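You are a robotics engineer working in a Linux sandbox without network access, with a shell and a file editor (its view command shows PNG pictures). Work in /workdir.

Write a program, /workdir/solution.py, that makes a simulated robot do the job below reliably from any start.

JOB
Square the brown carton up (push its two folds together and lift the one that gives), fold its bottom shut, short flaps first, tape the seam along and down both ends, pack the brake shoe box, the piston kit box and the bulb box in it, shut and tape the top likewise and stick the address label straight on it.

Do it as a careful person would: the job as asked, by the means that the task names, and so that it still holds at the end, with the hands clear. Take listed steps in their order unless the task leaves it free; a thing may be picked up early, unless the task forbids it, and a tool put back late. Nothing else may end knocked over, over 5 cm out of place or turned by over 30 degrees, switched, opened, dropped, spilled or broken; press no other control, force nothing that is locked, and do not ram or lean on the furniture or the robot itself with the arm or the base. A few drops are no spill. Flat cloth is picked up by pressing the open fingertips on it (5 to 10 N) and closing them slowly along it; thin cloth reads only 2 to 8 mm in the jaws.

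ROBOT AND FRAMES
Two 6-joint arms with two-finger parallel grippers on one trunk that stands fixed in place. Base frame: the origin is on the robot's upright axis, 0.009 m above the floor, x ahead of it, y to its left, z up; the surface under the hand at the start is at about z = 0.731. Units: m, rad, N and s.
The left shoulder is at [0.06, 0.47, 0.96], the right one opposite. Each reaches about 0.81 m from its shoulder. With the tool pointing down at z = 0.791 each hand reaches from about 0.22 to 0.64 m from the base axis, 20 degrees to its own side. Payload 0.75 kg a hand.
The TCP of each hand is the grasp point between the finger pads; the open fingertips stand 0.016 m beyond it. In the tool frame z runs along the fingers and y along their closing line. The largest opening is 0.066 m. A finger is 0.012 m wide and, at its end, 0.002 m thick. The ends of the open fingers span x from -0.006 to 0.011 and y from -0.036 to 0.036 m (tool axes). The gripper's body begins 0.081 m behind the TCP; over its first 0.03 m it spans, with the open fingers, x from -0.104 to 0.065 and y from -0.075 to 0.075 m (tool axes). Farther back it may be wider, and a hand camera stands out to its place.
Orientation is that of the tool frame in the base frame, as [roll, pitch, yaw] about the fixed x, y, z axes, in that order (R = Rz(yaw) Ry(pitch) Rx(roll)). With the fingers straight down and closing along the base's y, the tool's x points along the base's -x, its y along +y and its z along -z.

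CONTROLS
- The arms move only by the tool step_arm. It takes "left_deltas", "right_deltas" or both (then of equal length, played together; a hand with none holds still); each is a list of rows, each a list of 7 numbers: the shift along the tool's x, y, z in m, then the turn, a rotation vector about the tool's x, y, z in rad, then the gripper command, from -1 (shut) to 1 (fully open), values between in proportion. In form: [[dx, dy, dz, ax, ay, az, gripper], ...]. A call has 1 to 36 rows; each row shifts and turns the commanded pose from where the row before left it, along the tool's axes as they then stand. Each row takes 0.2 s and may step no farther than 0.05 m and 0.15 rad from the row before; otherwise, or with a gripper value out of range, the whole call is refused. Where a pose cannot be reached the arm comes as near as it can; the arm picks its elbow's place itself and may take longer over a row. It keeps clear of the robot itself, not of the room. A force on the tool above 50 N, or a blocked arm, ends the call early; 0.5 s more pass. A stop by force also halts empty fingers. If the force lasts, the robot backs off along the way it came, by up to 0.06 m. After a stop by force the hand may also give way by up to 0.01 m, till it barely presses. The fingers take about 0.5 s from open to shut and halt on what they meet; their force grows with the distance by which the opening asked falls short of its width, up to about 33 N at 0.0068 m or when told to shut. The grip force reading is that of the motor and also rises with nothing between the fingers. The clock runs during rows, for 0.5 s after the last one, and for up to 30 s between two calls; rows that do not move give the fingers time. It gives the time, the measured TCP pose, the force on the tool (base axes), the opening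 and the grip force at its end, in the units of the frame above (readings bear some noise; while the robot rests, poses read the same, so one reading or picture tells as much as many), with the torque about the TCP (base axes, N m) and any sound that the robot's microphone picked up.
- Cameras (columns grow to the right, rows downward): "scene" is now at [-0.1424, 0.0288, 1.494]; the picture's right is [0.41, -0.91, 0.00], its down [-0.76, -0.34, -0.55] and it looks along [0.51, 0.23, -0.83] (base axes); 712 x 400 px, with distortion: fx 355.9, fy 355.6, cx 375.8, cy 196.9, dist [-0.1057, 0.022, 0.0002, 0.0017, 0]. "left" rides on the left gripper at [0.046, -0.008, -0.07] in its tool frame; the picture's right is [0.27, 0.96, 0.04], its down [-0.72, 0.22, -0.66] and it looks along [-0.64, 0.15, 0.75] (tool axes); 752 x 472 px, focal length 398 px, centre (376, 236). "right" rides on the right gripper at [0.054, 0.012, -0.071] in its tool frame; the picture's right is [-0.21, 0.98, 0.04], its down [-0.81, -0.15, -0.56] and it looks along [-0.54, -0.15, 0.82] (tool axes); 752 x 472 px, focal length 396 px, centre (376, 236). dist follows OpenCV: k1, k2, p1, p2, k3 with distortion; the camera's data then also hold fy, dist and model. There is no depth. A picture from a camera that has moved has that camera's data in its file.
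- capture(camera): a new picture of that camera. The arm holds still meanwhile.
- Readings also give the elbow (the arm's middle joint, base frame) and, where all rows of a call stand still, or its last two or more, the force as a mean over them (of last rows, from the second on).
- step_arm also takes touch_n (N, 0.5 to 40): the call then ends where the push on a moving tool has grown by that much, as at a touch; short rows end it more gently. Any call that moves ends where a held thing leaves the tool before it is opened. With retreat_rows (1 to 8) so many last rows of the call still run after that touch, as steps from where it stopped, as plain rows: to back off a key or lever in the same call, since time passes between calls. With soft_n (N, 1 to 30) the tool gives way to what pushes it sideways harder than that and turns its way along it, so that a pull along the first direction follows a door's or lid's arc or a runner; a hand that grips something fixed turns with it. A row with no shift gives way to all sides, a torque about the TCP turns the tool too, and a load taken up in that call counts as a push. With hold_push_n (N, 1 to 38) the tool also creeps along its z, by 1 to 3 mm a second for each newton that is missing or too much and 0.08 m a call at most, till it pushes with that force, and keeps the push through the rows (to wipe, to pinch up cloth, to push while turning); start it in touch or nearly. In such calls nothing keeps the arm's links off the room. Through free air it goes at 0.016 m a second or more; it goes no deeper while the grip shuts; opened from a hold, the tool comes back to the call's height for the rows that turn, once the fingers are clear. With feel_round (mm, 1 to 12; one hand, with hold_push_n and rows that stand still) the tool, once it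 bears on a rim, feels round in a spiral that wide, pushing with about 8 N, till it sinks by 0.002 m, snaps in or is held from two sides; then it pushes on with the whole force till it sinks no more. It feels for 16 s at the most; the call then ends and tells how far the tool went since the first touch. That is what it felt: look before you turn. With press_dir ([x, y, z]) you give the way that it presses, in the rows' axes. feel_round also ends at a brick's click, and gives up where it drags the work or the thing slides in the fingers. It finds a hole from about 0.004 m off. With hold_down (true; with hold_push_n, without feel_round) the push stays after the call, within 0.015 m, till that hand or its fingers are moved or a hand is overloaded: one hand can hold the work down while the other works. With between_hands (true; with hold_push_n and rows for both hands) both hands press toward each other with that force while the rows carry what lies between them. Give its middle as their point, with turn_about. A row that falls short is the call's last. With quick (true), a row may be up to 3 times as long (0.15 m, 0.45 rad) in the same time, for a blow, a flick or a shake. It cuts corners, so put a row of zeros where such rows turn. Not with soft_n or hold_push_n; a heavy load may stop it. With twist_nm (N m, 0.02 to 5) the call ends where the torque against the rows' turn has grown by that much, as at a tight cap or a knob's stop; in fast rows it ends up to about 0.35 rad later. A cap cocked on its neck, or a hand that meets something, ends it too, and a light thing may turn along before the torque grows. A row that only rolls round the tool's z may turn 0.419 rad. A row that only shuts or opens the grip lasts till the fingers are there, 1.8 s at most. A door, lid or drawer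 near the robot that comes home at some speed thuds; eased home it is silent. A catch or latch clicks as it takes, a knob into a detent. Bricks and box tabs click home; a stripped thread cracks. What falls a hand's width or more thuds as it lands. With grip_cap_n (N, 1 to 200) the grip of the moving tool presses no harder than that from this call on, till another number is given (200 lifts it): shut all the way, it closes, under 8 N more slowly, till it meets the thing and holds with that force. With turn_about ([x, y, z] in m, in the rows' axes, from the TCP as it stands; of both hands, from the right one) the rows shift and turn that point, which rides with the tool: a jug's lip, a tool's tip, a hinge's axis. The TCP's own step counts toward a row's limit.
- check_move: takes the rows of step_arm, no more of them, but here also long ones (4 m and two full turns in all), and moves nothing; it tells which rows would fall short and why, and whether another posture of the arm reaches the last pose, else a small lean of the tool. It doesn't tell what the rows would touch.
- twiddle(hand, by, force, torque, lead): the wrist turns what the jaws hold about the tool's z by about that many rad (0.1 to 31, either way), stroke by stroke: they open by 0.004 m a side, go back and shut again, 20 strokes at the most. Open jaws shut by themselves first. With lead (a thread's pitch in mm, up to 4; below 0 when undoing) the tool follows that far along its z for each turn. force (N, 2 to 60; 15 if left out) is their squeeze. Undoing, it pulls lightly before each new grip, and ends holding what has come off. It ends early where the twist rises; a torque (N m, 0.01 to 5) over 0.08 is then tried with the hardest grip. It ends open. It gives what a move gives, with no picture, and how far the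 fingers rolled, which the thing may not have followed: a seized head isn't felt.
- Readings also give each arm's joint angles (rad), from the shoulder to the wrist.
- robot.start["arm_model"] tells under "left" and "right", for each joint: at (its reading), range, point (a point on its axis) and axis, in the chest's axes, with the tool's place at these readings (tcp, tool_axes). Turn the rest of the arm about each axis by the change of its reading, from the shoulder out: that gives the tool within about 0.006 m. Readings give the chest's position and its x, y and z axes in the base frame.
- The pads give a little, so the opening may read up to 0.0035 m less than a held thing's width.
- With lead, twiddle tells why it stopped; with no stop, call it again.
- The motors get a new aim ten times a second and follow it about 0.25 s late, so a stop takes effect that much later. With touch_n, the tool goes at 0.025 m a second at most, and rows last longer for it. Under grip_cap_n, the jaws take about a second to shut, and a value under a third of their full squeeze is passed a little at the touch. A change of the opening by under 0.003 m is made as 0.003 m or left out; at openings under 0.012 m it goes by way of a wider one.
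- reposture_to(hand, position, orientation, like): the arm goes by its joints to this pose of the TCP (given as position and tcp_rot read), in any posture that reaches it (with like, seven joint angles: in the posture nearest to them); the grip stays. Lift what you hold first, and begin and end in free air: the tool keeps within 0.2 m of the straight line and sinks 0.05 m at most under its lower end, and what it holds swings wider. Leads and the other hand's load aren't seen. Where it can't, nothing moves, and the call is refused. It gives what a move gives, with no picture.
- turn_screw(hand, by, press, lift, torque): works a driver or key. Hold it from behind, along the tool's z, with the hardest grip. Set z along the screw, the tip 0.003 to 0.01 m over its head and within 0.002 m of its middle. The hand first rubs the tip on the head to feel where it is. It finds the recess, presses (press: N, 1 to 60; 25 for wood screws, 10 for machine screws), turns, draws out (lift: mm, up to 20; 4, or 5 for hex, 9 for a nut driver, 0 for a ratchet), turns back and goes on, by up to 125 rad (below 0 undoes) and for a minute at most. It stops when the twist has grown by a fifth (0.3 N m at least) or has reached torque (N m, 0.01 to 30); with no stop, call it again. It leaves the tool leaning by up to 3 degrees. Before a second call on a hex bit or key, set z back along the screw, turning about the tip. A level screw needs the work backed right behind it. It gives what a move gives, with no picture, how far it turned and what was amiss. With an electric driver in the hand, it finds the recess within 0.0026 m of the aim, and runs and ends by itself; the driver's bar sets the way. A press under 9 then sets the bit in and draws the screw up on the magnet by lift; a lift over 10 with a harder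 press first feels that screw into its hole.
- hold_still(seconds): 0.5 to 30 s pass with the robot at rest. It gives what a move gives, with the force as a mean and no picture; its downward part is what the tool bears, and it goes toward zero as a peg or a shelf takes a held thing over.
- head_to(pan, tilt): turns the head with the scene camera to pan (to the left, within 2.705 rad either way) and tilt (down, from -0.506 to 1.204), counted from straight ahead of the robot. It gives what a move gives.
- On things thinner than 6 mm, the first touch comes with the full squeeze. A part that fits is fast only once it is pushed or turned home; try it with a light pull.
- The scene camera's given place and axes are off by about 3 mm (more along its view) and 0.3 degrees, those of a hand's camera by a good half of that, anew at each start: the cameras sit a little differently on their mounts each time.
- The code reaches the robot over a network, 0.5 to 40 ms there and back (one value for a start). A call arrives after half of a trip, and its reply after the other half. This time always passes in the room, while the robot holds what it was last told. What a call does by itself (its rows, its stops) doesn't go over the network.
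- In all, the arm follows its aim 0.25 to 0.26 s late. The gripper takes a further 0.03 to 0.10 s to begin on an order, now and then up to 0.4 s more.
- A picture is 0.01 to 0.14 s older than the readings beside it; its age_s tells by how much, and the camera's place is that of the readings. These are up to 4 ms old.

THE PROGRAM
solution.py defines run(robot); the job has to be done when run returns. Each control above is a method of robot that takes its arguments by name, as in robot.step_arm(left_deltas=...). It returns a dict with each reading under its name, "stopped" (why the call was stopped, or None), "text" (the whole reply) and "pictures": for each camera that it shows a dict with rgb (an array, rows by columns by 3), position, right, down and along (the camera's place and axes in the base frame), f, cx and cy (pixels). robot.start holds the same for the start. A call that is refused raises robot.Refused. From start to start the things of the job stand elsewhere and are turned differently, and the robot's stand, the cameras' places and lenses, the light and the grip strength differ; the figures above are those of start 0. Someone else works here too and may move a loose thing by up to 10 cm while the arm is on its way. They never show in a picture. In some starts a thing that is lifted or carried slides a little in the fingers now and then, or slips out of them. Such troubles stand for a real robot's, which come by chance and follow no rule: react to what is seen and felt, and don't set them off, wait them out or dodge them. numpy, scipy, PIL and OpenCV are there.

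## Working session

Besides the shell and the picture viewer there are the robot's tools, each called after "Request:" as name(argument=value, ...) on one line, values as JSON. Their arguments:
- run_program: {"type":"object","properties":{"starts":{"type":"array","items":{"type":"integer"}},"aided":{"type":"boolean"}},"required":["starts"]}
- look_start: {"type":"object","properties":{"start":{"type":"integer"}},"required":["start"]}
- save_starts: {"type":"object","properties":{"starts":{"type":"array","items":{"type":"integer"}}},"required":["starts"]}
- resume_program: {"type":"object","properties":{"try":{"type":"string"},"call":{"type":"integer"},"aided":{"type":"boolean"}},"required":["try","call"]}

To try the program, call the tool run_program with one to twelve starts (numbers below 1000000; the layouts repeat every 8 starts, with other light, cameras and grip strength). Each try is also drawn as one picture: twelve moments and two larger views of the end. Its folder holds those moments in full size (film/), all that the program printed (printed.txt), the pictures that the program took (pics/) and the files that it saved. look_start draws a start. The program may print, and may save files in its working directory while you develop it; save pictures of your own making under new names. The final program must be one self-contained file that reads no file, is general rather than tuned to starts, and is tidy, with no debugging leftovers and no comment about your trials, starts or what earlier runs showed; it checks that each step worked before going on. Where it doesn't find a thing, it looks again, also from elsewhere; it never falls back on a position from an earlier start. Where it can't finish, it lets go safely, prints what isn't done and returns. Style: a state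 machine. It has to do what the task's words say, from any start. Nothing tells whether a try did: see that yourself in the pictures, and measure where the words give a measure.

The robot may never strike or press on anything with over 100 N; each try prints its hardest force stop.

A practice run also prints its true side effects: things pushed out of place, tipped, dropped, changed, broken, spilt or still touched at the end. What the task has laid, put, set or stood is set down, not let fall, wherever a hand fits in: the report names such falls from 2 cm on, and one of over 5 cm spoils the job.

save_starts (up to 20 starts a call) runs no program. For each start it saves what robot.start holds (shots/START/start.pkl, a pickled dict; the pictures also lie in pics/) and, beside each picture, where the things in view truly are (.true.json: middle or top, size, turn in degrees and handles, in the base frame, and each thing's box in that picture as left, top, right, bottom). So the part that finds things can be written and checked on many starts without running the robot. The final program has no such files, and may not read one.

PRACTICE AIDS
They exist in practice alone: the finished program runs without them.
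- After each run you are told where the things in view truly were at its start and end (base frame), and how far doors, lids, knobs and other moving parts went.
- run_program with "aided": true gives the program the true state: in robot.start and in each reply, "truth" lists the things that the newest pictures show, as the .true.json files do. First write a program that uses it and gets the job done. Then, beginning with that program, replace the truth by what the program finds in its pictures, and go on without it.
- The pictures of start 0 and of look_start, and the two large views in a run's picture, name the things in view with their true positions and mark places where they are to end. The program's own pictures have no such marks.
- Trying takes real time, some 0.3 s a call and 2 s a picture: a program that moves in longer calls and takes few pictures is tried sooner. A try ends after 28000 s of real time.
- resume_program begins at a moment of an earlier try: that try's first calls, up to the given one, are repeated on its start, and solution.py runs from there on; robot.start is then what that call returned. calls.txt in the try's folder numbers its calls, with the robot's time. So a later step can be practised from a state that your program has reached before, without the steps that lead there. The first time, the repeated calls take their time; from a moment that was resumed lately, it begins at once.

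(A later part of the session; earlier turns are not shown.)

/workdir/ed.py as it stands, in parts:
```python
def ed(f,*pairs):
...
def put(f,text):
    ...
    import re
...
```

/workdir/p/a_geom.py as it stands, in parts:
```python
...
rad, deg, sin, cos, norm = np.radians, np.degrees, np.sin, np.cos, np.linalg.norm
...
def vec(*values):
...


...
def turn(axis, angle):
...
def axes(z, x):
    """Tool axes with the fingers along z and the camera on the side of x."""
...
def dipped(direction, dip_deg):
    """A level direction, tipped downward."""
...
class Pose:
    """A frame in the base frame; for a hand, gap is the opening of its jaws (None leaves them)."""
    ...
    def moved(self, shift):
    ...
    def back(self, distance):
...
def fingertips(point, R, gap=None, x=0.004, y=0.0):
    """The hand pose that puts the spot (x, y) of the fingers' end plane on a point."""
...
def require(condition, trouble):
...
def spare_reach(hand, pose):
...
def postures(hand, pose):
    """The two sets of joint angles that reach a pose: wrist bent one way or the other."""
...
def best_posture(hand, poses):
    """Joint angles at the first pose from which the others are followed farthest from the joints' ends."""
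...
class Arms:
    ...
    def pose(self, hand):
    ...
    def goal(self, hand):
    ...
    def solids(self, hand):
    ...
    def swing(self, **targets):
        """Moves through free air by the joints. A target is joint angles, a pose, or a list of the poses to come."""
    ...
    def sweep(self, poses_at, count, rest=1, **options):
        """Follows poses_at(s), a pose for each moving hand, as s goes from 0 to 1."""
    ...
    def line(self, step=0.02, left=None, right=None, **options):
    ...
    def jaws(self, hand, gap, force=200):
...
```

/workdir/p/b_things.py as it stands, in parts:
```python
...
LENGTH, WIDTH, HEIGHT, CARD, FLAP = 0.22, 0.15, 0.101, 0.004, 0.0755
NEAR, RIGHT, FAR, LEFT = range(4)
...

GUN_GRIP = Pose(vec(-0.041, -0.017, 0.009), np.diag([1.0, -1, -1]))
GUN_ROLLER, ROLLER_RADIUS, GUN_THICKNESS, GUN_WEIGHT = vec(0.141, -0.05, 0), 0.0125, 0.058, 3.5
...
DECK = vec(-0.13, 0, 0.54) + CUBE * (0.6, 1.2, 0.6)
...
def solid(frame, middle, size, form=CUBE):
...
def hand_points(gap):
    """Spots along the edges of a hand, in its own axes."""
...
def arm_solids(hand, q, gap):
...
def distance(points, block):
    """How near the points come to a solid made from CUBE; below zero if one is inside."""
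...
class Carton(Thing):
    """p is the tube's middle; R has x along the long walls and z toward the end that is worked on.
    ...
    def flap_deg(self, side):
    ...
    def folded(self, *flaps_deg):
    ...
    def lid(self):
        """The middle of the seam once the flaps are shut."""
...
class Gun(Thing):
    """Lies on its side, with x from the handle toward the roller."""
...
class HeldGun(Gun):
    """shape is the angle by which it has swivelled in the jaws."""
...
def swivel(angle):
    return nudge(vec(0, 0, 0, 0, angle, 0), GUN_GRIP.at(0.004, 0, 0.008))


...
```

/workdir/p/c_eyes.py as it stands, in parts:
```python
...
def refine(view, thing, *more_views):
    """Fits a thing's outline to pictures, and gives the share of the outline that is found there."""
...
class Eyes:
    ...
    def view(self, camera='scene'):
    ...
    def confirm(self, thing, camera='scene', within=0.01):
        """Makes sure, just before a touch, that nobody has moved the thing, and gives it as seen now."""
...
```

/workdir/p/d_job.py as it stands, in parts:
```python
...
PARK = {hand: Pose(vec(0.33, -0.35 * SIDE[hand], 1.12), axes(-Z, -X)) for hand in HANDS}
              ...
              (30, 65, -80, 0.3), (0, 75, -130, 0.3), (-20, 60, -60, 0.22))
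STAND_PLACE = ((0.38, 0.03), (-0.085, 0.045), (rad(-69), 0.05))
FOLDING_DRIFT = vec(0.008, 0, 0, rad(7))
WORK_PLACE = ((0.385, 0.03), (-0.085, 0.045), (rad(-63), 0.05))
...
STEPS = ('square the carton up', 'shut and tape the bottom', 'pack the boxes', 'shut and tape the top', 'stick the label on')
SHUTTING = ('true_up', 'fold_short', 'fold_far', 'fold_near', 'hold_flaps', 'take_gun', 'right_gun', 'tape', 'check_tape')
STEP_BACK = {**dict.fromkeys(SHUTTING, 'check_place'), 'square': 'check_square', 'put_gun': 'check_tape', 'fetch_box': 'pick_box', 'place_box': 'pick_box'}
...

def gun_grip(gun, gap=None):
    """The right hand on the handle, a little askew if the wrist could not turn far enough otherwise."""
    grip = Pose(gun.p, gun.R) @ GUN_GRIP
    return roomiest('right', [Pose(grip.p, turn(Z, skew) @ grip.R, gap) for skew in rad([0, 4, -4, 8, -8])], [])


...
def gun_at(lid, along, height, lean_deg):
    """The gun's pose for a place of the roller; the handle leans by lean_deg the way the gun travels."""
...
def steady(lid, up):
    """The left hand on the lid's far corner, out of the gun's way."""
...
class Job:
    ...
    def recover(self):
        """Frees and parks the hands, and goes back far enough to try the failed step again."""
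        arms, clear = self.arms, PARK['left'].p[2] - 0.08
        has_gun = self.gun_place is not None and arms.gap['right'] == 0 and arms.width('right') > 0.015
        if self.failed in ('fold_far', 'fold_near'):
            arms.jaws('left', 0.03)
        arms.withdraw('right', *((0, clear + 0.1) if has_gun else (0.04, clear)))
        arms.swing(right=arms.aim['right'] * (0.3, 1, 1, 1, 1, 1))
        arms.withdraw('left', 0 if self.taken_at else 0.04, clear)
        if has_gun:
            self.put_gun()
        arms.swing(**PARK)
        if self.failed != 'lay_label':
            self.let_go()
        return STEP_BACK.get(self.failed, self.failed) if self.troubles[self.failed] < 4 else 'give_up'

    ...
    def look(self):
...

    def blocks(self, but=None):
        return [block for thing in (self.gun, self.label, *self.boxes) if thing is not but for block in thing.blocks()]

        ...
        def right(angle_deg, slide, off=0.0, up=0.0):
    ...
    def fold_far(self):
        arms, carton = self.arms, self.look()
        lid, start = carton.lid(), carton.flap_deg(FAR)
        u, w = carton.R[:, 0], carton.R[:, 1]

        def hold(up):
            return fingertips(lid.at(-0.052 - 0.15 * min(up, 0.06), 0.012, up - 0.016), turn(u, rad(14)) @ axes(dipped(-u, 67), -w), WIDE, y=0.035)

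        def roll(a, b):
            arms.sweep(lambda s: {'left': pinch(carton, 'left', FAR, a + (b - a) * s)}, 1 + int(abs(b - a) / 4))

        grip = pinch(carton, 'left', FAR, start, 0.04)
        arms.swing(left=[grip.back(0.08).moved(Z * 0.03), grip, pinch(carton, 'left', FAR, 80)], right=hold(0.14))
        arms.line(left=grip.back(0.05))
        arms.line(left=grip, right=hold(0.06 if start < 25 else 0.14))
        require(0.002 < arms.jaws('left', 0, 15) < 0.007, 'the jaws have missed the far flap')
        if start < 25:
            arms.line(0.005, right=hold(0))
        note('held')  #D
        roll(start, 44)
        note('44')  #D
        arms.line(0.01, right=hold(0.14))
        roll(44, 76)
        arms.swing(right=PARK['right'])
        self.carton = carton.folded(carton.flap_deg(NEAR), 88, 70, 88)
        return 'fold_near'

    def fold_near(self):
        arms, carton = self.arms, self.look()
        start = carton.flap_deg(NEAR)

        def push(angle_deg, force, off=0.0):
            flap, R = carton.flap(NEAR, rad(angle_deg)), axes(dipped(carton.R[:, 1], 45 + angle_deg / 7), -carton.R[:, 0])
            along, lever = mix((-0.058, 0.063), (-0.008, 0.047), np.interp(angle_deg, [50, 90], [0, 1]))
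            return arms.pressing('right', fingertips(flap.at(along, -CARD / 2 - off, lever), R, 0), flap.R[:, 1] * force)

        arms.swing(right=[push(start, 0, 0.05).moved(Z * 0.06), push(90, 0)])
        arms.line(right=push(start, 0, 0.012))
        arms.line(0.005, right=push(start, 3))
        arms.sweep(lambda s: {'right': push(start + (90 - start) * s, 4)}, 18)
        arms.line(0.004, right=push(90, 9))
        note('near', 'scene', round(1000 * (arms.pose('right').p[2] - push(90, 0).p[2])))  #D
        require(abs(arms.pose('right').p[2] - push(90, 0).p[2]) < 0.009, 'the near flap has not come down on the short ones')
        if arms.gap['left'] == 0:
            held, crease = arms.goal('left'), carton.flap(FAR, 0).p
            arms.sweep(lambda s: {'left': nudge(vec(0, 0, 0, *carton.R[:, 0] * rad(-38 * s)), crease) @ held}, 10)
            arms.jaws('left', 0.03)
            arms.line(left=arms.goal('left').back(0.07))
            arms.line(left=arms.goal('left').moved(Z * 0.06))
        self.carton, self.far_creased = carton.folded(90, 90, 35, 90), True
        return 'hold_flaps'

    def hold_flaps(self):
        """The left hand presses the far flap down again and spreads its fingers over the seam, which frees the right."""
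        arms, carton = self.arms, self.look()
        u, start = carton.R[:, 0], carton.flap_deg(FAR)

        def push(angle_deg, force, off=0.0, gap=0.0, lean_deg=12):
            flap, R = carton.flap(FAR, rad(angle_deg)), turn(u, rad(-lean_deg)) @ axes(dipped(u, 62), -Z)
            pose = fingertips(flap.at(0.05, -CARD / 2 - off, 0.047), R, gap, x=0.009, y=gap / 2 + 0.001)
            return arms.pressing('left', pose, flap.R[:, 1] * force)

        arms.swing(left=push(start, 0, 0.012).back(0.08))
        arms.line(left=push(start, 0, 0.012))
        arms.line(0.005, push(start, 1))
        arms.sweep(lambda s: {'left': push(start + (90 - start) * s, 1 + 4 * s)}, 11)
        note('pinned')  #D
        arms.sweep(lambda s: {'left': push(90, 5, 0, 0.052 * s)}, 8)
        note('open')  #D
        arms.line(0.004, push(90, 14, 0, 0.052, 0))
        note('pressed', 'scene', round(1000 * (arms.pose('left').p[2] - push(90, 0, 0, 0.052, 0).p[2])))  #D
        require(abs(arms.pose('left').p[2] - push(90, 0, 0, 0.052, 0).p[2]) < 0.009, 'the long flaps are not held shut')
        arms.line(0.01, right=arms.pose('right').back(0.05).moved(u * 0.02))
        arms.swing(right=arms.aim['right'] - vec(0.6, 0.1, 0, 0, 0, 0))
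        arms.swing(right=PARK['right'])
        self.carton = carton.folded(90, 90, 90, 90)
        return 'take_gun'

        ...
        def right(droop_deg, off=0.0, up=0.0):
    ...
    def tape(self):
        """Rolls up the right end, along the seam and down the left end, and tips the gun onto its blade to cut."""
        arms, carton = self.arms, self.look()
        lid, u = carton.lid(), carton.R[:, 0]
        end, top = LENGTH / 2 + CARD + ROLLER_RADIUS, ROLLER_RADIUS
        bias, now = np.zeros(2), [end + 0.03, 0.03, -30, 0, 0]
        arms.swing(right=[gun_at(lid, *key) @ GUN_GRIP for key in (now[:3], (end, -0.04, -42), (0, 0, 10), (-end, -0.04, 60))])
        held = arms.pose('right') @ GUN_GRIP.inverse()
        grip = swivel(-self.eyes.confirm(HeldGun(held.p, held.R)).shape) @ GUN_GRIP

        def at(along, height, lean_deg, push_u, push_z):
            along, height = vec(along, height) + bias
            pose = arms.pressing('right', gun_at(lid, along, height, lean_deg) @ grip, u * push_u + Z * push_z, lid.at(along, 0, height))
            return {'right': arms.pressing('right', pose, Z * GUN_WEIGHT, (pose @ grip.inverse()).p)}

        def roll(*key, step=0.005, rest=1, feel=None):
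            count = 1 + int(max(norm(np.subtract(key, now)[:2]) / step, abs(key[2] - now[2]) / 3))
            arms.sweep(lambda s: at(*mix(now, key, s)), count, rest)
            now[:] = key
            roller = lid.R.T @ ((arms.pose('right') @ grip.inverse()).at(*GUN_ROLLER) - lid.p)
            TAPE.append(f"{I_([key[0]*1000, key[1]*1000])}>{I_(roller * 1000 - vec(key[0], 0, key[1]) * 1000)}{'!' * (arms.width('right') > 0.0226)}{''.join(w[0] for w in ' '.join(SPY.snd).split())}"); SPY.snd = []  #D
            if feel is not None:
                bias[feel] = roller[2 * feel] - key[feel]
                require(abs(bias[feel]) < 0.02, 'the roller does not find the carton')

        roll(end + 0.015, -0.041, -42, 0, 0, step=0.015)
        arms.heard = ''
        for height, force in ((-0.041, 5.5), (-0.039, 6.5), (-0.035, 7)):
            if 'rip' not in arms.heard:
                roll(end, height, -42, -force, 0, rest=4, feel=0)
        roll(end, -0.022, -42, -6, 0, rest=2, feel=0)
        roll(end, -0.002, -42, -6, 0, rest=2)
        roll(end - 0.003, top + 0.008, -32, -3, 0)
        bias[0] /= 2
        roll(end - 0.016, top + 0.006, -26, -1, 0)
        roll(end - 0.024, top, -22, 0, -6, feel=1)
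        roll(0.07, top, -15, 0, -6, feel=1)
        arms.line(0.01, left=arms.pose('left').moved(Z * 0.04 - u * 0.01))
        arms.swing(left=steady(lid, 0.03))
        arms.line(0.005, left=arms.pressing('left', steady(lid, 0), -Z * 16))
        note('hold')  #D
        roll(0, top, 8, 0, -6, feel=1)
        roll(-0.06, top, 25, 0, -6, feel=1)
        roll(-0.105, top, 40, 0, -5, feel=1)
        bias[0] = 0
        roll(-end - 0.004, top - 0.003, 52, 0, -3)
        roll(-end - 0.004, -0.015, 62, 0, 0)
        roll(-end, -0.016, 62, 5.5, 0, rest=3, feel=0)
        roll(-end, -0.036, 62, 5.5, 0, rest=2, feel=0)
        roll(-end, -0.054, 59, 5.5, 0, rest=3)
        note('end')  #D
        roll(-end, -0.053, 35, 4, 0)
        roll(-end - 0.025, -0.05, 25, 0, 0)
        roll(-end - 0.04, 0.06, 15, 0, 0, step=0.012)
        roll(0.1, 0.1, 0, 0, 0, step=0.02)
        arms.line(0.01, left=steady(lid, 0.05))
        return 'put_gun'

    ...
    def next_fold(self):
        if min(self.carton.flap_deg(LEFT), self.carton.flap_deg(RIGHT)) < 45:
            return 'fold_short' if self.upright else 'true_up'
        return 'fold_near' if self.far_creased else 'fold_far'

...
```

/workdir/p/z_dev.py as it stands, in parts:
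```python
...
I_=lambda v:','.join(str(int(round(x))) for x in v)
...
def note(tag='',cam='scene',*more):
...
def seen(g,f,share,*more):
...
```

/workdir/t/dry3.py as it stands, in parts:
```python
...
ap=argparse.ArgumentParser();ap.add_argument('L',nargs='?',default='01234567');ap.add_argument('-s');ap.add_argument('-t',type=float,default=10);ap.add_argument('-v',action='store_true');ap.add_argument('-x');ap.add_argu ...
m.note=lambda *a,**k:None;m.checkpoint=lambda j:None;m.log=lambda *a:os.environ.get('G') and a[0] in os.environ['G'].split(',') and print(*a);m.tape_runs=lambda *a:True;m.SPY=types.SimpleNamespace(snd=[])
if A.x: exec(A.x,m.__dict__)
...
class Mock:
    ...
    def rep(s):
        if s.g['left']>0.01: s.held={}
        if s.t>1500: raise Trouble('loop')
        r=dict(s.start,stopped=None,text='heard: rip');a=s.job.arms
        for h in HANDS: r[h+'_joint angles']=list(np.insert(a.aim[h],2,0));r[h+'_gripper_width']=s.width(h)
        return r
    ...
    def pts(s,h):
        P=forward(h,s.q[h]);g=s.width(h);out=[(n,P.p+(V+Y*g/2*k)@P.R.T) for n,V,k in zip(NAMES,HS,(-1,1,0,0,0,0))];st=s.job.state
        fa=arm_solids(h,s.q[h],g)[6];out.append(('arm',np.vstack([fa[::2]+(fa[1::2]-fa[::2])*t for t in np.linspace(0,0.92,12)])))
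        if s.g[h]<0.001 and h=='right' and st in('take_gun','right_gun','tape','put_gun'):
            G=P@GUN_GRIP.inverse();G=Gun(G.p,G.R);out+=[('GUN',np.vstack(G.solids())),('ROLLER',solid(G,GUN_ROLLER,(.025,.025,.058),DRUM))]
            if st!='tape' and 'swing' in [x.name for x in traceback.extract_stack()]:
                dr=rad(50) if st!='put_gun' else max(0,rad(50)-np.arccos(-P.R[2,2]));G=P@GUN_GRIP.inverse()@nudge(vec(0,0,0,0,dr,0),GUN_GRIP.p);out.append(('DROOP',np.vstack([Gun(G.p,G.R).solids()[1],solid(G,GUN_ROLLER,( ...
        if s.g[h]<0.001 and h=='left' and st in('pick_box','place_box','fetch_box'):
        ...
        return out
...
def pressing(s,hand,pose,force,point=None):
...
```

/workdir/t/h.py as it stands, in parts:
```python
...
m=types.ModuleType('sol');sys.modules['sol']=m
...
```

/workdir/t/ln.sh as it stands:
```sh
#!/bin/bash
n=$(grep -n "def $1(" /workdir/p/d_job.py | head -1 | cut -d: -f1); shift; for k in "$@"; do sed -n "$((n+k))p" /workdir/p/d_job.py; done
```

```bash
cd /workdir && export OPENBLAS_NUM_THREADS=1; cat > t/ln.py <<'E'
exec(open('/workdir/t/h.py').read())
from scipy.spatial import cKDTree
G=Pose(vec(-0.046,-0.017,-0.002),np.diag([1.,-1,-1]))
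def dense(V,n=7):
    F=V[ConvexHull(V).simplices];W=np.array([(i,j,n-i-j) for i in range(n+1) for j in range(n+1-i)])/n;return (W@F).reshape(-1,3)
for p,yaw,z in(((410,-70),-69,.858),((380,-115),-69,.875),((400,-55),-69,.858),((415,-85),-66,.785),((355,-40),-66,.807),((415,-40),-63,.785)):
  c=Carton(vec(p[0]/1000,p[1]/1000,z),turn(Z,rad(yaw)),rad([90,0,0,0,0,0]));lid=c.lid();S=steady(lid,0);q=best_posture('left',[S]);A=arm_solids('left',q,0)
  o=[]
  for h in(-.016,-.054):
    for L in(60,66,72,78):
        g=gun_at(lid,-.1265,h,L);P=g@G;gp=np.vstack([dense(v) for v in Gun(g.p,g.R).solids()]+[solid(P,0,1,hand_points(.022))])
        o.append(f"{L}: {spare_reach('right',P)*1000:.0f} {distance(solid(P,0,1,hand_points(.022)),DECK)*1000:.0f} {distance(gp,A[6])*1000:.0f} {deg(max(map(joint_room,postures('right',P)))) if spare_reach('right',P)>0 else -9:.0f} |")
  print(p,yaw,z,*o)
  o=[]
  for L in(-42,-52,-62,-72):
        P=gun_at(lid,.1265,-.045,L)@G;q=postures('right',P)[1];o.append(f"{L}: q {I_(deg(q))} deck {distance(solid(P,0,1,hand_points(.022)),DECK)*1000:.0f} low {solid(P,0,1,hand_points(.022))[:,2].min()*1000:.0f}|")
  print('     ',*o)
E
python3 t/ln.py
```

```text
(410, -70) -69 0.858 60: 16 108 8 10 | 66: 7 91 35 4 | 72: -1 76 56 -9 | 78: -8 60 59 -9 | 60: 19 74 46 7 | 66: 8 59 72 1 | 72: -1 46 84 -9 | 78: -9 30 91 -9 |
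      -42: q 15,12,137,-7,-60,45 deck 159 low 914| -52: q 11,18,137,-11,-65,56 deck 147 low 880| -62: q 9,25,136,-13,-71,66 deck 136 low 846| -72: q 7,32,134,-14,-77,75 deck 130 low 813|
(380, -115) -69 0.875 60: 62 117 1 25 | 66: 53 100 16 21 | 72: 45 82 43 17 | 78: 38 65 62 14 | 60: 65 79 29 22 | 66: 55 62 54 18 | 72: 46 45 81 14 | 78: 38 28 89 10 |
      -42: q 6,4,145,-17,-60,51 deck 150 low 931| -52: q 2,11,144,-21,-66,61 deck 133 low 897| -62: q -1,18,143,-23,-73,69 deck 116 low 863| -72: q -2,26,142,-24,-79,77 deck 104 low 830|
(400, -55) -69 0.858 60: 2 104 23 2 | 66: -7 87 51 -9 | 72: -15 71 60 -9 | 78: -23 55 65 -9 | 60: 5 69 61 0 | 66: -6 53 85 -9 | 72: -15 39 89 -9 | 78: -23 23 96 -9 |
      -42: q 19,12,138,-3,-60,43 deck 152 low 914| -52: q 15,17,138,-7,-66,55 deck 138 low 880| -62: q 12,24,137,-9,-72,65 deck 127 low 846| -72: q 11,31,136,-11,-78,74 deck 120 low 813|
(415, -85) -66 0.785 60: 49 43 48 12 | 66: 38 30 72 8 | 72: 28 17 75 4 | 78: 19 15 80 -1 | 60: 47 22 85 8 | 66: 35 11 96 3 | 72: 23 -5 102 -2 | 78: 13 -21 108 -7 |
      -42: q 10,29,133,-14,-72,46 deck 145 low 841| -52: q 7,35,130,-18,-76,56 deck 144 low 807| -62: q 5,41,128,-20,-80,66 deck 143 low 773| -72: q 3,48,124,-21,-83,75 deck 145 low 740|
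(355, -40) -66 0.807 60: 8 48 79 1 | 66: -3 31 81 -9 | 72: -13 14 85 -9 | 78: -22 -4 91 -9 | 60: 7 10 100 -3 | 66: -5 -7 105 -9 | 72: -16 -24 111 -9 | 78: -26 -36 118 -9 |
      -42: q 23,21,143,-1,-74,42 deck 100 low 863| -52: q 19,28,142,-5,-79,53 deck 93 low 829| -62: q 16,35,140,-8,-85,63 deck 89 low 795| -72: q 14,43,137,-10,-89,72 deck 87 low 762|
(415, -40) -63 0.785 60: 20 35 76 4 | 66: 10 21 78 -2 | 72: -0 5 82 -9 | 78: -9 2 88 -9 | 60: 18 11 99 -0 | 66: 6 4 103 -7 | 72: -4 -5 108 -9 | 78: -14 -21 116 -9 |
      -42: q 17,31,127,-11,-68,46 deck 160 low 841| -52: q 14,36,125,-14,-72,56 deck 160 low 807| -62: q 12,43,122,-16,-75,66 deck 161 low 773| -72: q 11,49,119,-17,-79,75 deck 164 low 740|
```

```bash
cd /workdir && export OPENBLAS_NUM_THREADS=1 && cp -r p old/p100 && python3 - <<'E'
from ed import *
ed('d_job.py','''        roll(44, 76)
        arms.swing(right=PARK['right'])
        self.carton = carton.folded(carton.flap_deg(NEAR), 88, 70, 88)
        return 'fold_near'
''','''        roll(44, 78)
        note('78')  #D
        arms.swing(right=PARK['right'])
        roll(78, 38)
        arms.jaws('left', 0.03)
        arms.line(left=arms.goal('left').back(0.07))
        arms.line(left=arms.goal('left').moved(Z * 0.06))
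        self.carton, self.far_creased = carton.folded(carton.flap_deg(NEAR), 86, 36, 86), True
        return 'pin_far'

    def pin_far(self):
        """The left hand presses the far flap shut, hard enough to hold the carton on the table."""
        arms, carton = self.arms, self.look()
        start = carton.flap_deg(FAR)

        def push(angle_deg, force):
            return {'left': arms.pressing('left', on_far_flap(carton, angle_deg), carton.flap(FAR, rad(angle_deg)).R[:, 1] * force)}

        arms.swing(left=on_far_flap(carton, start, 0.012).back(0.08))
        arms.line(left=on_far_flap(carton, start, 0.012))
        arms.line(0.005, **push(start, 1))
        arms.sweep(lambda s: push(start + (90 - start) * s, 1 + 4 * s), 11)
        arms.line(0.004, **push(90, 13))
        note('pinned', 'scene', I_(1000 * (arms.pose('left').p - on_far_flap(carton, 90).p) @ carton.R))  #D
        require(self.rests_on('left', on_far_flap(carton, 90)), 'the far flap has not come down on the short ones')
        self.carton = carton.folded(carton.flap_deg(NEAR), 90, 90, 90)
        return 'fold_near'
''',
'''    def blocks(self, but=None):''','''    def rests_on(self, hand, pose):
        miss = self.arms.pose(hand).p - pose.p
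        return abs(miss[2]) < 0.006 and norm(miss) < 0.02

    def blocks(self, but=None):''',
'''def gun_grip(gun''','''def on_far_flap(carton, angle_deg, off=0.0, gap=0.0, lean_deg=14):
    """The left hand's far finger on the far flap; as the jaws open, the other one passes over the seam."""
    u, flap = carton.R[:, 0], carton.flap(FAR, rad(angle_deg))
    return fingertips(flap.at(0.05, -CARD / 2 - off, 0.049), turn(u, rad(-lean_deg)) @ axes(dipped(u, 62), -Z), gap, x=0.009, y=gap / 2 + 0.001)


def gun_grip(gun''',
"'fold_far', 'fold_near', 'hold_flaps', 'take_gun'","'fold_far', 'pin_far', 'fold_near', 'hold_flaps', 'take_gun'",
"        if self.failed in ('fold_far', 'fold_near'):\n","        if self.failed == 'fold_far':\n",
"return 'fold_near' if self.far_creased","return 'pin_far' if self.far_creased",
"(rad(-69), 0.05))\nFOLDING_DRIFT = vec(0.008, 0, 0, rad(7))","(rad(-66), 0.05))\nFOLDING_DRIFT = vec(0.002, -0.005, 0, rad(3))",
'''        grip = swivel(-self.eyes.confirm(HeldGun(held.p, held.R)).shape) @ GUN_GRIP
''','''        found, share = refine(self.eyes.view(), HeldGun(held.p, held.R))
        seen(HeldGun(held.p, held.R), found, share)  #D
        require(share > 0.25 and abs(found.shape) < rad(15), 'the tape gun does not hang straight in the jaws')
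        grip = swivel(-found.shape) @ GUN_GRIP
''',
'''        roll(end + 0.015, -0.041, -42, 0, 0, step=0.015)
        arms.heard = ''
        for height, force in ((-0.041, 5.5), (-0.039, 6.5), (-0.035, 7)):
            if 'rip' not in arms.heard:
                roll(end, height, -42, -force, 0, rest=4, feel=0)
        roll(end, -0.022, -42, -6, 0, rest=2, feel=0)
        roll(end, -0.002, -42, -6, 0, rest=2)
''','''        def press_till(sound, *keys):
            arms.heard = ''
            for key in keys:
                if sound not in arms.heard:
                    roll(*key, 0, rest=4, feel=0 if sound == 'rip' else None)

        roll(end + 0.015, -0.041, -52, 0, 0, step=0.015)
        press_till('rip', (end, -0.041, -52, -5.5), (end, -0.039, -52, -6.5), (end, -0.035, -52, -7.5))
        roll(end, -0.022, -52, -6, 0, rest=2, feel=0)
        roll(end, -0.002, -52, -6, 0, rest=2)
''',
"(end, -0.04, -42), (0, 0, 10)","(end, -0.04, -52), (0, 0, 10)",
"        roll(end - 0.003, top + 0.008, -32, -3, 0)\n","        roll(end - 0.003, top + 0.008, -36, -3, 0)\n",
'''        roll(-end, -0.016, 62, 5.5, 0, rest=3, feel=0)
        roll(-end, -0.036, 62, 5.5, 0, rest=2, feel=0)
        roll(-end, -0.054, 59, 5.5, 0, rest=3)
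        note('end')  #D
        roll(-end, -0.053, 35, 4, 0)
''','''        press_till('rip', (-end, -0.016, 62, 5.5), (-end, -0.017, 62, 6.5), (-end, -0.018, 62, 7.5))
        roll(-end, -0.036, 62, 5.5, 0, rest=2, feel=0)
        roll(-end, -0.054, 59, 5.5, 0, rest=3)
        note('end')  #D
        press_till('snap', (-end, -0.053, 35, 4), (-end - 0.003, -0.053, 28, 5))
''')
put('d_job.py','''
    def fold_near(self):
        arms, carton = self.arms, self.look()
        start = carton.flap_deg(NEAR)

        def push(angle_deg, force, off=0.0):
            flap, R = carton.flap(NEAR, rad(angle_deg)), axes(dipped(carton.R[:, 1], 42 + angle_deg / 5), -carton.R[:, 0])
            return arms.pressing('right', fingertips(flap.at(0.012, -CARD / 2 - off, 0.06), R, 0), flap.R[:, 1] * force)

        arms.swing(right=[push(start, 0, 0.05).moved(Z * 0.06), push(90, 0)])
        arms.line(right=push(start, 0, 0.012))
        arms.line(0.005, right=push(start, 2))
        arms.sweep(lambda s: {'right': push(start + (90 - start) * s, 2 + 2 * s ** 0.5)}, 18)
        arms.line(0.004, right=push(90, 9))
        note('near', 'scene', I_(1000 * (arms.pose('right').p - push(90, 0).p) @ carton.R))  #D
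        require(self.rests_on('right', push(90, 0)), 'the near flap has not come down on the short ones')
        self.carton = carton.folded(90, 90, 90, 90)
        return 'hold_flaps'
''')
put('d_job.py','''
    def hold_flaps(self):
        """The left hand spreads its fingers over the seam, which frees the right."""
        arms, carton = self.arms, self.look()
        spread = on_far_flap(carton, 90, 0, 0.052, 0)
        arms.line(0.005, left=arms.pose('left').moved(Z * 0.006))
        arms.line(0.004, left=arms.pressing('left', on_far_flap(carton, 90), -Z * 5))
        arms.sweep(lambda s: {'left': arms.pressing('left', on_far_flap(carton, 90, 0, spread.gap * s), -Z * 5)}, 8)
        note('open', 'scene', I_(1000 * (arms.pose('left').p - on_far_flap(carton, 90, 0, 0.052).p) @ carton.R))  #D
        arms.line(0.004, left=arms.pressing('left', spread, -Z * 14))
        note('pressed', 'scene', I_(1000 * (arms.pose('left').p - spread.p) @ carton.R))  #D
        require(self.rests_on('left', spread), 'the long flaps are not held shut')
        arms.line(0.01, right=arms.pose('right').back(0.05).moved(carton.R[:, 0] * 0.02))
        arms.swing(right=arms.aim['right'] - vec(0.6, 0.1, 0, 0, 0, 0))
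        arms.swing(right=PARK['right'])
        return 'take_gun'
''')
ed('b_things.py',"vec(-0.041, -0.017, 0.009)","vec(-0.044, -0.017, 0)","GUN_GRIP.at(0.004, 0, 0.008)","GUN_GRIP.at(0.004, 0, 0.004)")
E
./mk2 >/dev/null; time python3 t/dry3.py 01234567 -t 6 -s fold_far,pin_far,fold_near,hold_flaps,take_gun,right_gun,tape,put_gun 2>&1 | grep -v arccos | cut -c1-300
```

```text
multiprocessing.pool.RemoteTraceback: 
"""
Traceback (most recent call last):
  File "/workdir/t/dry3.py", line 104, in one
    st=j.state;j.state=getattr(j,st)()
                       ~~~~~~~~~~~~~^^
  File "s", line 1364, in tape
  File "s", line 699, in refine
AttributeError: 'NoneType' object has no attribute 'edges'
"""

The above exception was the direct cause of the following exception:

Traceback (most recent call last):
  File "/workdir/t/dry3.py", line 114, in <module>
    for o in p.imap(one,map(int,A.L)): print(o)
             ~~~~~~^^^^^^^^^^^^^^^^^^
AttributeError: 'NoneType' object has no attribute 'edges'
real	0m4.754s
user	0m7.968s
sys	0m0.155s
```

```bash
cd /workdir && export OPENBLAS_NUM_THREADS=1 && python3 - <<'E'
from ed import *
ed('d_job.py',"        arms.line(0.005, left=arms.pose('left').moved(Z * 0.006))\n","")
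s=open('t/dry3.py').read().replace("m.tape_runs=lambda *a:True;","m.tape_runs=lambda *a:True;m.refine=lambda v,t:(t,1);m.seen=m.note;").replace("heard: rip","heard: rip snap").replace("np.arccos(-P.R[2,2])","np.arccos(min(1,-P.R[2,2]))")
open('t/dry3.py','w').write(s)
E
./mk2 >/dev/null; python3 t/dry3.py 01234567 -t 6 -s fold_far,pin_far,fold_near,hold_flaps,take_gun,right_gun,tape,put_gun 2>&1 | cut -c1-300
```

```text
L0 t=917 views 18 (410,-70,-69) (413,-80,-75) (317,-60,-80) (415,-85,-66)
  hold_flaps: r.cam-l.f 1@7, r.rail-l.motor -1@10
  hold_flaps^: r.cam-l.f 2@7, r.rail-l.motor -2@10
  tape^: r.GUN-l.arm 4@52
L1 t=947 views 20 (380,-100,-69) (380,-80,-86) (333,-40,-100) (415,-40,-60)
  square: r.reach 4@55
  hold_flaps: r.cam-l.f 1@7, r.rail-l.motor -1@10
  hold_flaps^: r.cam-l.f 2@7, r.rail-l.motor -2@10
L2 t=934 views 18 (410,-70,-69) (397,-80,-86) (367,-20,-90) (415,-85,-66)
  fold_near: r.q6 3@9
  hold_flaps: r.cam-l.f 1@7, r.rail-l.motor -1@10
  hold_flaps^: r.cam-l.f 2@7, r.rail-l.motor -2@10
  tape^: r.GUN-l.arm 3@52
L3 t=924 views 20 (410,-40,-69) (397,-53,-86) (350,-40,-100) (395,-55,-66)
  square: r.reach 4@55
  hold_flaps: r.cam-l.f 1@7, r.rail-l.motor -1@10
  tape: r.GUN-l.arm 5@52
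  fold_far^: l.wrist-deck 5@22
  hold_flaps^: r.cam-l.f 2@7, r.rail-l.motor -2@10
  tape^: r.q2 1@54
L4 t=935 views 16 (390,-85,-69) (380,-80,-86) (300,-60,-90) (405,-85,-66)
  hold_flaps: r.cam-l.f 1@7, r.rail-l.motor -1@10
  hold_flaps^: r.cam-l.f 2@7, r.rail-l.motor -2@10
  tape^: r.GUN-l.arm 5@52
L5 t=963 views 18 (390,-85,-69) (380,-80,-86) (367,-40,-90) (405,-85,-66)
  fold_near: r.q6 4@9
  hold_flaps: r.cam-l.f 1@7, r.rail-l.motor -1@10
  hold_flaps^: r.cam-l.f 2@7, r.rail-l.motor -2@10
  tape^: r.GUN-l.arm 5@52
L6 t=942 views 16 (410,-85,-69) (380,-107,-86) (317,-40,-80) (415,-85,-66)
  square: l.reach 4@45
  fold_near: r.q6 4@9
  hold_flaps: r.cam-l.f 1@7, r.rail-l.motor -1@10
  hold_flaps^: r.cam-l.f 2@7, r.rail-l.motor -2@10
  tape^: r.GUN-l.arm 3@52
L7 t=939 views 16 (380,-100,-69) (380,-80,-86) (300,-80,-90) (415,-85,-66)
  hold_flaps: r.cam-l.f 1@7, r.rail-l.motor -1@10
  hold_flaps^: r.cam-l.f 2@7, r.rail-l.motor -2@10
  tape^: r.GUN-l.arm 3@52
```

```bash
cd /workdir && export OPENBLAS_NUM_THREADS=1 && python3 t/dry3.py 2 -t 6 -s fold_near -v 2>&1 | cut -c1-300 | head -12; python3 - <<'E'
from ed import *
ed('d_job.py',"flap.at(0.012, -CARD / 2 - off, 0.06)","flap.at(0.026, -CARD / 2 - off, 0.06)","42 + angle_deg / 5","45 + angle_deg / 7")
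E
./mk2 >/dev/null; python3 t/dry3.py 26 -t 9 -s fold_far,pin_far,fold_near,hold_flaps 2>&1 | cut -c1-300
```

```text
fold_near r 70,-12,120,-48,45,162
fold_near r 65,-2,122,-58,34,172
fold_near r 63,0,120,-57,34,170
fold_near r 53,17,99,-22,39,133
fold_near r 53,17,99,-22,39,133
fold_near r 57,-9,120,86,11,7
fold_near r 69,-8,131,117,-36,1
fold_near r 64,5,130,98,-29,20
fold_near r 62,7,128,98,-28,18
fold_near r 52,23,106,149,-27,-37
fold_near r 52,23,106,149,-27,-37
L2 t=934 views 18 (410,-70,-69) (397,-80,-86) (367,-20,-90) (415,-85,-66)
L2 t=934 views 18 (410,-70,-69) (397,-80,-86) (367,-20,-90) (415,-85,-66)
  hold_flaps: r.cam-l.f 8@7, r.rail-l.motor 7@10
L6 t=942 views 16 (410,-85,-69) (380,-107,-86) (317,-40,-80) (415,-85,-66)
  square: l.reach 4@45
  hold_flaps: r.cam-l.f 8@7, r.rail-l.motor 7@10
```

```bash
cd /workdir && ./mk2 -t 1 -w 'address label'
```

```text
(no output)
```

Request:
run_program(starts=[20,23,24,25], aided=true)

```text
start 20: the program ran to its end; ended at 874 s after 481 calls; force stops 0; side effects: pa carton left top is still touched; pa carton right top is still touched; picture: runs/101_start20/film.png
truly, at the start (base frame, m): brown carton middle [0.413, -0.099, 0.747], turned -83.0 degrees; brake shoe box middle [0.404, 0.141, 0.767], turned -93.0 degrees; brown carton inside top [0.369, -0.105, 0.824], turned -83.0 degrees; piston kit box middle [0.57, 0.072, 0.769], turned 48.0 degrees; bulb box middle [0.506, 0.171, 0.765], turned 95.0 degrees; address label middle [0.685, 0.166, 0.82], turned -104.0 degrees; brown carton left bottom flap middle [0.324, -0.075, 0.754], turned to 0.0 degrees (shut 90.0, open 0.0); brown carton front bottom flap middle [0.325, -0.11, 0.747], turned to 0.0 degrees (shut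 90.0, open 0.0); brown carton left wall middle [0.408, -0.064, 0.754], turned to 2.0 degrees (shut 90.0, open 0.0); brown carton back bottom flap middle [0.344, -0.259, 0.756], turned to 0.0 degrees (shut 90.0, open 0.0); brown carton back wall middle [0.432, -0.248, 0.756], turned to 178.0 degrees (shut 90.0, open 0.0); brown carton left top flap middle [0.493, -0.054, 0.754], turned to 0.0 degrees (shut 90.0, open 0.0); brown carton front top flap middle [0.501, -0.088, 0.747], turned to 0.0 degrees (shut 90.0, open 0.0); brown carton back top flap middle [0.52, -0.237, 0.756], turned to 0.0 degrees (shut 90.0, open 0.0)
truly, at the end (base frame, m): brown carton middle [0.464, -0.042, 0.798], turned -65.0 degrees; brake shoe box middle [0.433, -0.131, 0.774], turned 26.0 degrees; brown carton inside top [0.395, -0.074, 0.753], turned -65.0 degrees; piston kit box middle [0.417, -0.057, 0.772], turned 26.0 degrees; bulb box middle [0.396, 0.0, 0.772], turned -154.0 degrees; address label middle [0.685, 0.166, 0.82], turned -104.0 degrees; brown carton right top flap middle [0.427, -0.144, 0.831], turned to 111.1 degrees (shut 90.0, open 0.0); brown carton left top flap middle [0.363, -0.007, 0.836], turned to 103.4 degrees (shut 90.0, open 0.0); brown carton back wall middle [0.325, -0.107, 0.798], turned to 90.2 degrees (shut 90.0, open 0.0); brown carton right bottom flap middle [0.426, -0.141, 0.751], turned to 89.7 degrees (shut 90.0, open 0.0); brown carton back bottom flap middle [0.36, -0.091, 0.747], turned to 90.0 degrees (shut 90.0, open 0.0); brown carton front bottom flap middle [0.43, -0.058, 0.747], turned to 90.0 degrees (shut 90.0, open 0.0); brown carton left wall middle [0.347, 0.027, 0.798], turned to 89.8 degrees (shut 90.0, open 0.0); brown carton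 left bottom flap middle [0.364, -0.008, 0.751], turned to 89.7 degrees (shut 90.0, open 0.0); brown carton back top flap middle [0.325, -0.107, 0.887], turned to 0.4 degrees (shut 90.0, open 0.0); brown carton front top flap middle [0.464, -0.042, 0.887], turned to 0.5 degrees (shut 90.0, open 0.0)
truly, parts that move: brown carton left bottom flap turns from 90 (shut) to 0 (open) degrees: 0 at the start, 0 to 127.9 on the way, 89.7 at the end; brown carton front bottom flap turns from 90 (shut) to 0 (open) degrees: 0 at the start, 0 to 90.3 on the way, 90 at the end; brown carton left wall turns from 90 (shut) to 0 (open) degrees: 2 at the start, 2 to 135 on the way, 89.8 at the end; brown carton back bottom flap turns from 90 (shut) to 0 (open) degrees: 0 at the start, 0 to 90.3 on the way, 90 at the end; brown carton back wall turns from 90 (shut) to 0 (open) degrees: 178 at the start, 45 to 178 on the way, 90.2 at the end; brown carton left top flap turns from 90 (shut) to 0 (open) degrees: 0 at the start, 0 to 103.4 on the way, 103.4 at the end; brown carton front top flap turns from 90 (shut) to 0 (open) degrees: 0 at the start, -0.1 to 7.9 on the way, 0.5 at the end; brown carton back top flap turns from 90 (shut) to 0 (open) degrees: 0 at the start, -1.9 to 1.9 on the way, 0.4 at the end
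right_gun: the right hand cannot reach that far
fold_short: a short flap is jammed

start 23: the program ran to its end; ended at 371 s after 200 calls; force stops 0; side effects: none; picture: runs/101_start23/film.png
truly, at the start (base frame, m): brown carton middle [0.45, -0.101, 0.735], turned -104.0 degrees; brake shoe box middle [0.383, 0.111, 0.753], turned -89.0 degrees; brown carton inside top [0.406, -0.091, 0.812], turned -104.0 degrees; piston kit box middle [0.535, 0.115, 0.755], turned 61.0 degrees; bulb box middle [0.459, 0.134, 0.751], turned 67.0 degrees; address label middle [0.654, 0.095, 0.808], turned -104.0 degrees; brown carton back bottom flap middle [0.327, -0.225, 0.744], turned to 0.0 degrees (shut 90.0, open 0.0); brown carton left bottom flap middle [0.376, -0.047, 0.742], turned to 0.0 degrees (shut 90.0, open 0.0); brown carton front bottom flap middle [0.363, -0.08, 0.735], turned to 0.0 degrees (shut 90.0, open 0.0); brown carton back wall middle [0.413, -0.247, 0.744], turned to 178.0 degrees (shut 90.0, open 0.0); brown carton left wall middle [0.458, -0.067, 0.742], turned to 2.0 degrees (shut 90.0, open 0.0); brown carton back top flap middle [0.499, -0.269, 0.744], turned to 0.0 degrees (shut 90.0, open 0.0); brown carton front top flap middle [0.536, -0.123, 0.735], turned to 0.0 degrees (shut 90.0, open 0.0); brown carton left top flap middle [0.54, -0.088, 0.742], turned to 0.0 degrees (shut 90.0, open 0.0); label feeder middle [0.679, 0.088, 0.771], turned -104.0 degrees
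truly, at the end (base frame, m): brown carton middle [0.37, -0.136, 0.86], turned -37.0 degrees; brake shoe box middle [0.383, 0.111, 0.753], turned -89.0 degrees; brown carton inside top [0.416, -0.074, 0.904], turned -37.0 degrees; piston kit box middle [0.535, 0.115, 0.755], turned 61.0 degrees; bulb box middle [0.459, 0.134, 0.751], turned 67.0 degrees; address label middle [0.654, 0.095, 0.808], turned -104.0 degrees; brown carton left bottom flap middle [0.359, -0.033, 0.909], turned to 85.3 degrees (shut 90.0, open 0.0); brown carton back bottom flap middle [0.449, -0.041, 0.934], turned to 52.3 degrees (shut 90.0, open 0.0); brown carton front bottom flap middle [0.37, -0.135, 0.948], turned to 1.3 degrees (shut 90.0, open 0.0); brown carton left wall middle [0.329, -0.009, 0.86], turned to 87.5 degrees (shut 90.0, open 0.0); brown carton back wall middle [0.467, -0.017, 0.86], turned to 92.5 degrees (shut 90.0, open 0.0); brown carton right bottom flap middle [0.478, -0.119, 0.907], turned to 88.7 degrees (shut 90.0, open 0.0); brown carton left top flap middle [0.329, -0.009, 0.775], turned to -0.0 degrees (shut 90.0, open 0.0); brown carton right wall middle [0.508, -0.143, 0.86], turned to 87.5 degrees (shut 90.0, open 0.0); brown carton back top flap middle [0.467, -0.016, 0.771], turned to -0.8 degrees (shut 90.0, open 0.0); brown carton front top flap middle [0.37, -0.135, 0.771], turned to 0.8 degrees (shut 90.0, open 0.0)
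truly, parts that move: brown carton back bottom flap turns from 90 (shut) to 0 (open) degrees: 0 at the start, -1 to 90.3 on the way, 52.3 at the end; brown carton left bottom flap turns from 90 (shut) to 0 (open) degrees: 0 at the start, 0 to 127.9 on the way, 85.3 at the end; brown carton front bottom flap turns from 90 (shut) to 0 (open) degrees: 0 at the start, -1.1 to 1.4 on the way, 1.3 at the end; brown carton back wall turns from 90 (shut) to 0 (open) degrees: 178 at the start, 45 to 178 on the way, 92.5 at the end; brown carton left wall turns from 90 (shut) to 0 (open) degrees: 2 at the start, 2 to 135 on the way, 87.5 at the end; brown carton back top flap turns from 90 (shut) to 0 (open) degrees: 0 at the start, -0.8 to 3.6 on the way, -0.8 at the end; brown carton front top flap turns from 90 (shut) to 0 (open) degrees: 0 at the start, -0.1 to 0.8 on the way, 0.8 at the end; brown carton left top flap turns from 90 (shut) to 0 (open) degrees: 0 at the start, 0 to 0 on the way, -0 at the end
right_gun: the right hand cannot reach that far
shift: the right hand cannot reach that far

start 24: the program ran to its end; ended at 657 s after 348 calls; force stops 0; side effects: none; picture: runs/101_start24/film.png
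truly, at the start (base frame, m): brown carton middle [0.451, -0.077, 0.733], turned -102.0 degrees; brake shoe box middle [0.369, 0.165, 0.751], turned -101.0 degrees; brown carton inside top [0.407, -0.068, 0.81], turned -102.0 degrees; piston kit box middle [0.481, 0.194, 0.752], turned -119.0 degrees; bulb box middle [0.538, 0.12, 0.749], turned -104.0 degrees; address label middle [0.648, 0.126, 0.806], turned -102.0 degrees; brown carton front bottom flap middle [0.364, -0.059, 0.733], turned to 0.0 degrees (shut 90.0, open 0.0); brown carton left bottom flap middle [0.375, -0.025, 0.74], turned to 0.0 degrees (shut 90.0, open 0.0); brown carton back bottom flap middle [0.333, -0.205, 0.742], turned to 0.0 degrees (shut 90.0, open 0.0); brown carton left wall middle [0.459, -0.043, 0.74], turned to 2.0 degrees (shut 90.0, open 0.0); brown carton back wall middle [0.42, -0.224, 0.742], turned to 178.0 degrees (shut 90.0, open 0.0); brown carton left top flap middle [0.542, -0.061, 0.74], turned to 0.0 degrees (shut 90.0, open 0.0); brown carton front top flap middle [0.538, -0.096, 0.733], turned to 0.0 degrees (shut 90.0, open 0.0); brown carton back top flap middle [0.506, -0.243, 0.742], turned to 0.0 degrees (shut 90.0, open 0.0); carton leaflet middle [0.722, -0.213, 0.864], turned -102.0 degrees
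truly, at the end (base frame, m): brown carton middle [0.356, -0.108, 0.858], turned -58.0 degrees; brake shoe box middle [0.369, 0.165, 0.751], turned -101.0 degrees; brown carton inside top [0.421, -0.068, 0.902], turned -58.0 degrees; piston kit box middle [0.481, 0.194, 0.752], turned -119.0 degrees; bulb box middle [0.538, 0.12, 0.749], turned -104.0 degrees; address label middle [0.648, 0.126, 0.806], turned -102.0 degrees; brown carton right bottom flap middle [0.457, -0.129, 0.904], turned to 90.0 degrees (shut 90.0, open 0.0); brown carton front bottom flap middle [0.389, -0.088, 0.908], turned to 90.3 degrees (shut 90.0, open 0.0); brown carton right wall middle [0.479, -0.16, 0.858], turned to 92.3 degrees (shut 90.0, open 0.0); red tape gun middle [0.399, -0.461, 0.76], turned -72.0 degrees; brown carton back bottom flap middle [0.451, -0.042, 0.908], turned to 90.3 degrees (shut 90.0, open 0.0); brown carton left bottom flap middle [0.382, -0.002, 0.904], turned to 90.0 degrees (shut 90.0, open 0.0); brown carton left wall middle [0.361, 0.03, 0.858], turned to 92.3 degrees (shut 90.0, open 0.0); brown carton right top flap middle [0.478, -0.16, 0.773], turned to 0.1 degrees (shut 90.0, open 0.0); brown carton front top flap middle [0.357, -0.108, 0.769], turned to 1.4 degrees (shut 90.0, open 0.0); brown carton back wall middle [0.483, -0.022, 0.858], turned to 87.7 degrees (shut 90.0, open 0.0)
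truly, parts that move: brown carton front bottom flap turns from 90 (shut) to 0 (open) degrees: 0 at the start, -0.6 to 90.3 on the way, 90.3 at the end; brown carton left bottom flap turns from 90 (shut) to 0 (open) degrees: 0 at the start, -0.1 to 127.7 on the way, 90 at the end; brown carton back bottom flap turns from 90 (shut) to 0 (open) degrees: 0 at the start, 0 to 90.3 on the way, 90.3 at the end; brown carton left wall turns from 90 (shut) to 0 (open) degrees: 2 at the start, 2 to 135 on the way, 92.3 at the end; brown carton back wall turns from 90 (shut) to 0 (open) degrees: 178 at the start, 45 to 178 on the way, 87.7 at the end; brown carton left top flap turns from 90 (shut) to 0 (open) degrees: 0 at the start, 0 to 0 on the way, -0 at the end; brown carton front top flap turns from 90 (shut) to 0 (open) degrees: 0 at the start, -0.8 to 6.2 on the way, 1.4 at the end; brown carton back top flap turns from 90 (shut) to 0 (open) degrees: 0 at the start, -2.7 to 2 on the way, 0.3 at the end
check_tape: the tape does not run along the whole seam and down both ends
check_tape: the tape does not run along the whole seam and down both ends

start 25: the program ran to its end; ended at 330 s after 190 calls; force stops 0; side effects: none; picture: runs/101_start25/film.png
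truly, at the start (base frame, m): brake shoe box middle [0.297, 0.317, 0.769], turned -70.0 degrees; brown carton inside top [0.302, 0.033, 0.827], turned -64.0 degrees; piston kit box middle [0.38, 0.297, 0.77], turned -79.0 degrees; bulb box middle [0.448, 0.305, 0.767], turned -91.0 degrees; address label middle [0.546, 0.308, 0.824], turned -106.0 degrees; brown carton front bottom flap middle [0.262, 0.014, 0.75], turned to 0.0 degrees (shut 90.0, open 0.0); brown carton left bottom flap middle [0.25, 0.047, 0.757], turned to 0.0 degrees (shut 90.0, open 0.0); brown carton left wall middle [0.326, 0.084, 0.757], turned to 2.0 degrees (shut 90.0, open 0.0); brown carton back bottom flap middle [0.328, -0.121, 0.759], turned to 0.0 degrees (shut 90.0, open 0.0); brown carton back wall middle [0.408, -0.082, 0.759], turned to 178.0 degrees (shut 90.0, open 0.0); brown carton left top flap middle [0.403, 0.122, 0.757], turned to 0.0 degrees (shut 90.0, open 0.0); brown carton front top flap middle [0.422, 0.092, 0.75], turned to 0.0 degrees (shut 90.0, open 0.0); label feeder middle [0.571, 0.301, 0.786], turned -106.0 degrees; brown carton back top flap middle [0.488, -0.042, 0.759], turned to 0.0 degrees (shut 90.0, open 0.0); carton leaflet middle [0.689, -0.02, 0.881], turned -89.0 degrees
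truly, at the end (base frame, m): brown carton middle [0.359, -0.145, 0.904], turned -4.0 degrees; brake shoe box middle [0.297, 0.317, 0.769], turned -70.0 degrees; brown carton inside top [0.362, -0.101, 0.827], turned -4.0 degrees; piston kit box middle [0.38, 0.297, 0.77], turned -79.0 degrees; bulb box middle [0.448, 0.305, 0.767], turned -91.0 degrees; address label middle [0.546, 0.308, 0.824], turned -106.0 degrees; brown carton front top flap middle [0.353, -0.234, 0.903], turned to 1.3 degrees (shut 90.0, open 0.0); brown carton left top flap middle [0.24, -0.222, 0.827], turned to -0.9 degrees (shut 90.0, open 0.0); brown carton right top flap middle [0.463, -0.238, 0.827], turned to 1.5 degrees (shut 90.0, open 0.0); brown carton front bottom flap middle [0.365, -0.057, 0.905], turned to -1.2 degrees (shut 90.0, open 0.0); brown carton left wall middle [0.247, -0.137, 0.827], turned to 90.4 degrees (shut 90.0, open 0.0); brown carton right wall middle [0.47, -0.153, 0.827], turned to 90.4 degrees (shut 90.0, open 0.0); red tape gun middle [0.474, -0.348, 0.777], turned 41.0 degrees; brown carton back top flap middle [0.351, -0.234, 0.751], turned to 1.0 degrees (shut 90.0, open 0.0); brown carton left bottom flap middle [0.288, -0.092, 0.827], turned to 87.3 degrees (shut 90.0, open 0.0); label feeder middle [0.571, 0.301, 0.786], turned -106.0 degrees
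truly, parts that move: brown carton front bottom flap turns from 90 (shut) to 0 (open) degrees: 0 at the start, -1.5 to 1.5 on the way, -1.2 at the end; brown carton left bottom flap turns from 90 (shut) to 0 (open) degrees: 0 at the start, 0 to 127.3 on the way, 87.3 at the end; brown carton left wall turns from 90 (shut) to 0 (open) degrees: 2 at the start, 2 to 135 on the way, 90.4 at the end; brown carton back bottom flap turns from 90 (shut) to 0 (open) degrees: 0 at the start, 0 to 89.4 on the way, 49.3 at the end; brown carton back wall turns from 90 (shut) to 0 (open) degrees: 178 at the start, 45 to 178 on the way, 89.6 at the end; brown carton left top flap turns from 90 (shut) to 0 (open) degrees: 0 at the start, -1.4 to 0 on the way, -0.9 at the end; brown carton front top flap turns from 90 (shut) to 0 (open) degrees: 0 at the start, -0.2 to 2 on the way, 1.3 at the end; brown carton back top flap turns from 90 (shut) to 0 (open) degrees: 0 at the start, -1.6 to 8.3 on the way, 1 at the end
hold_flaps: the carton is not to be seen as it should stand
check_place: the carton is not to be seen as it should stand
```

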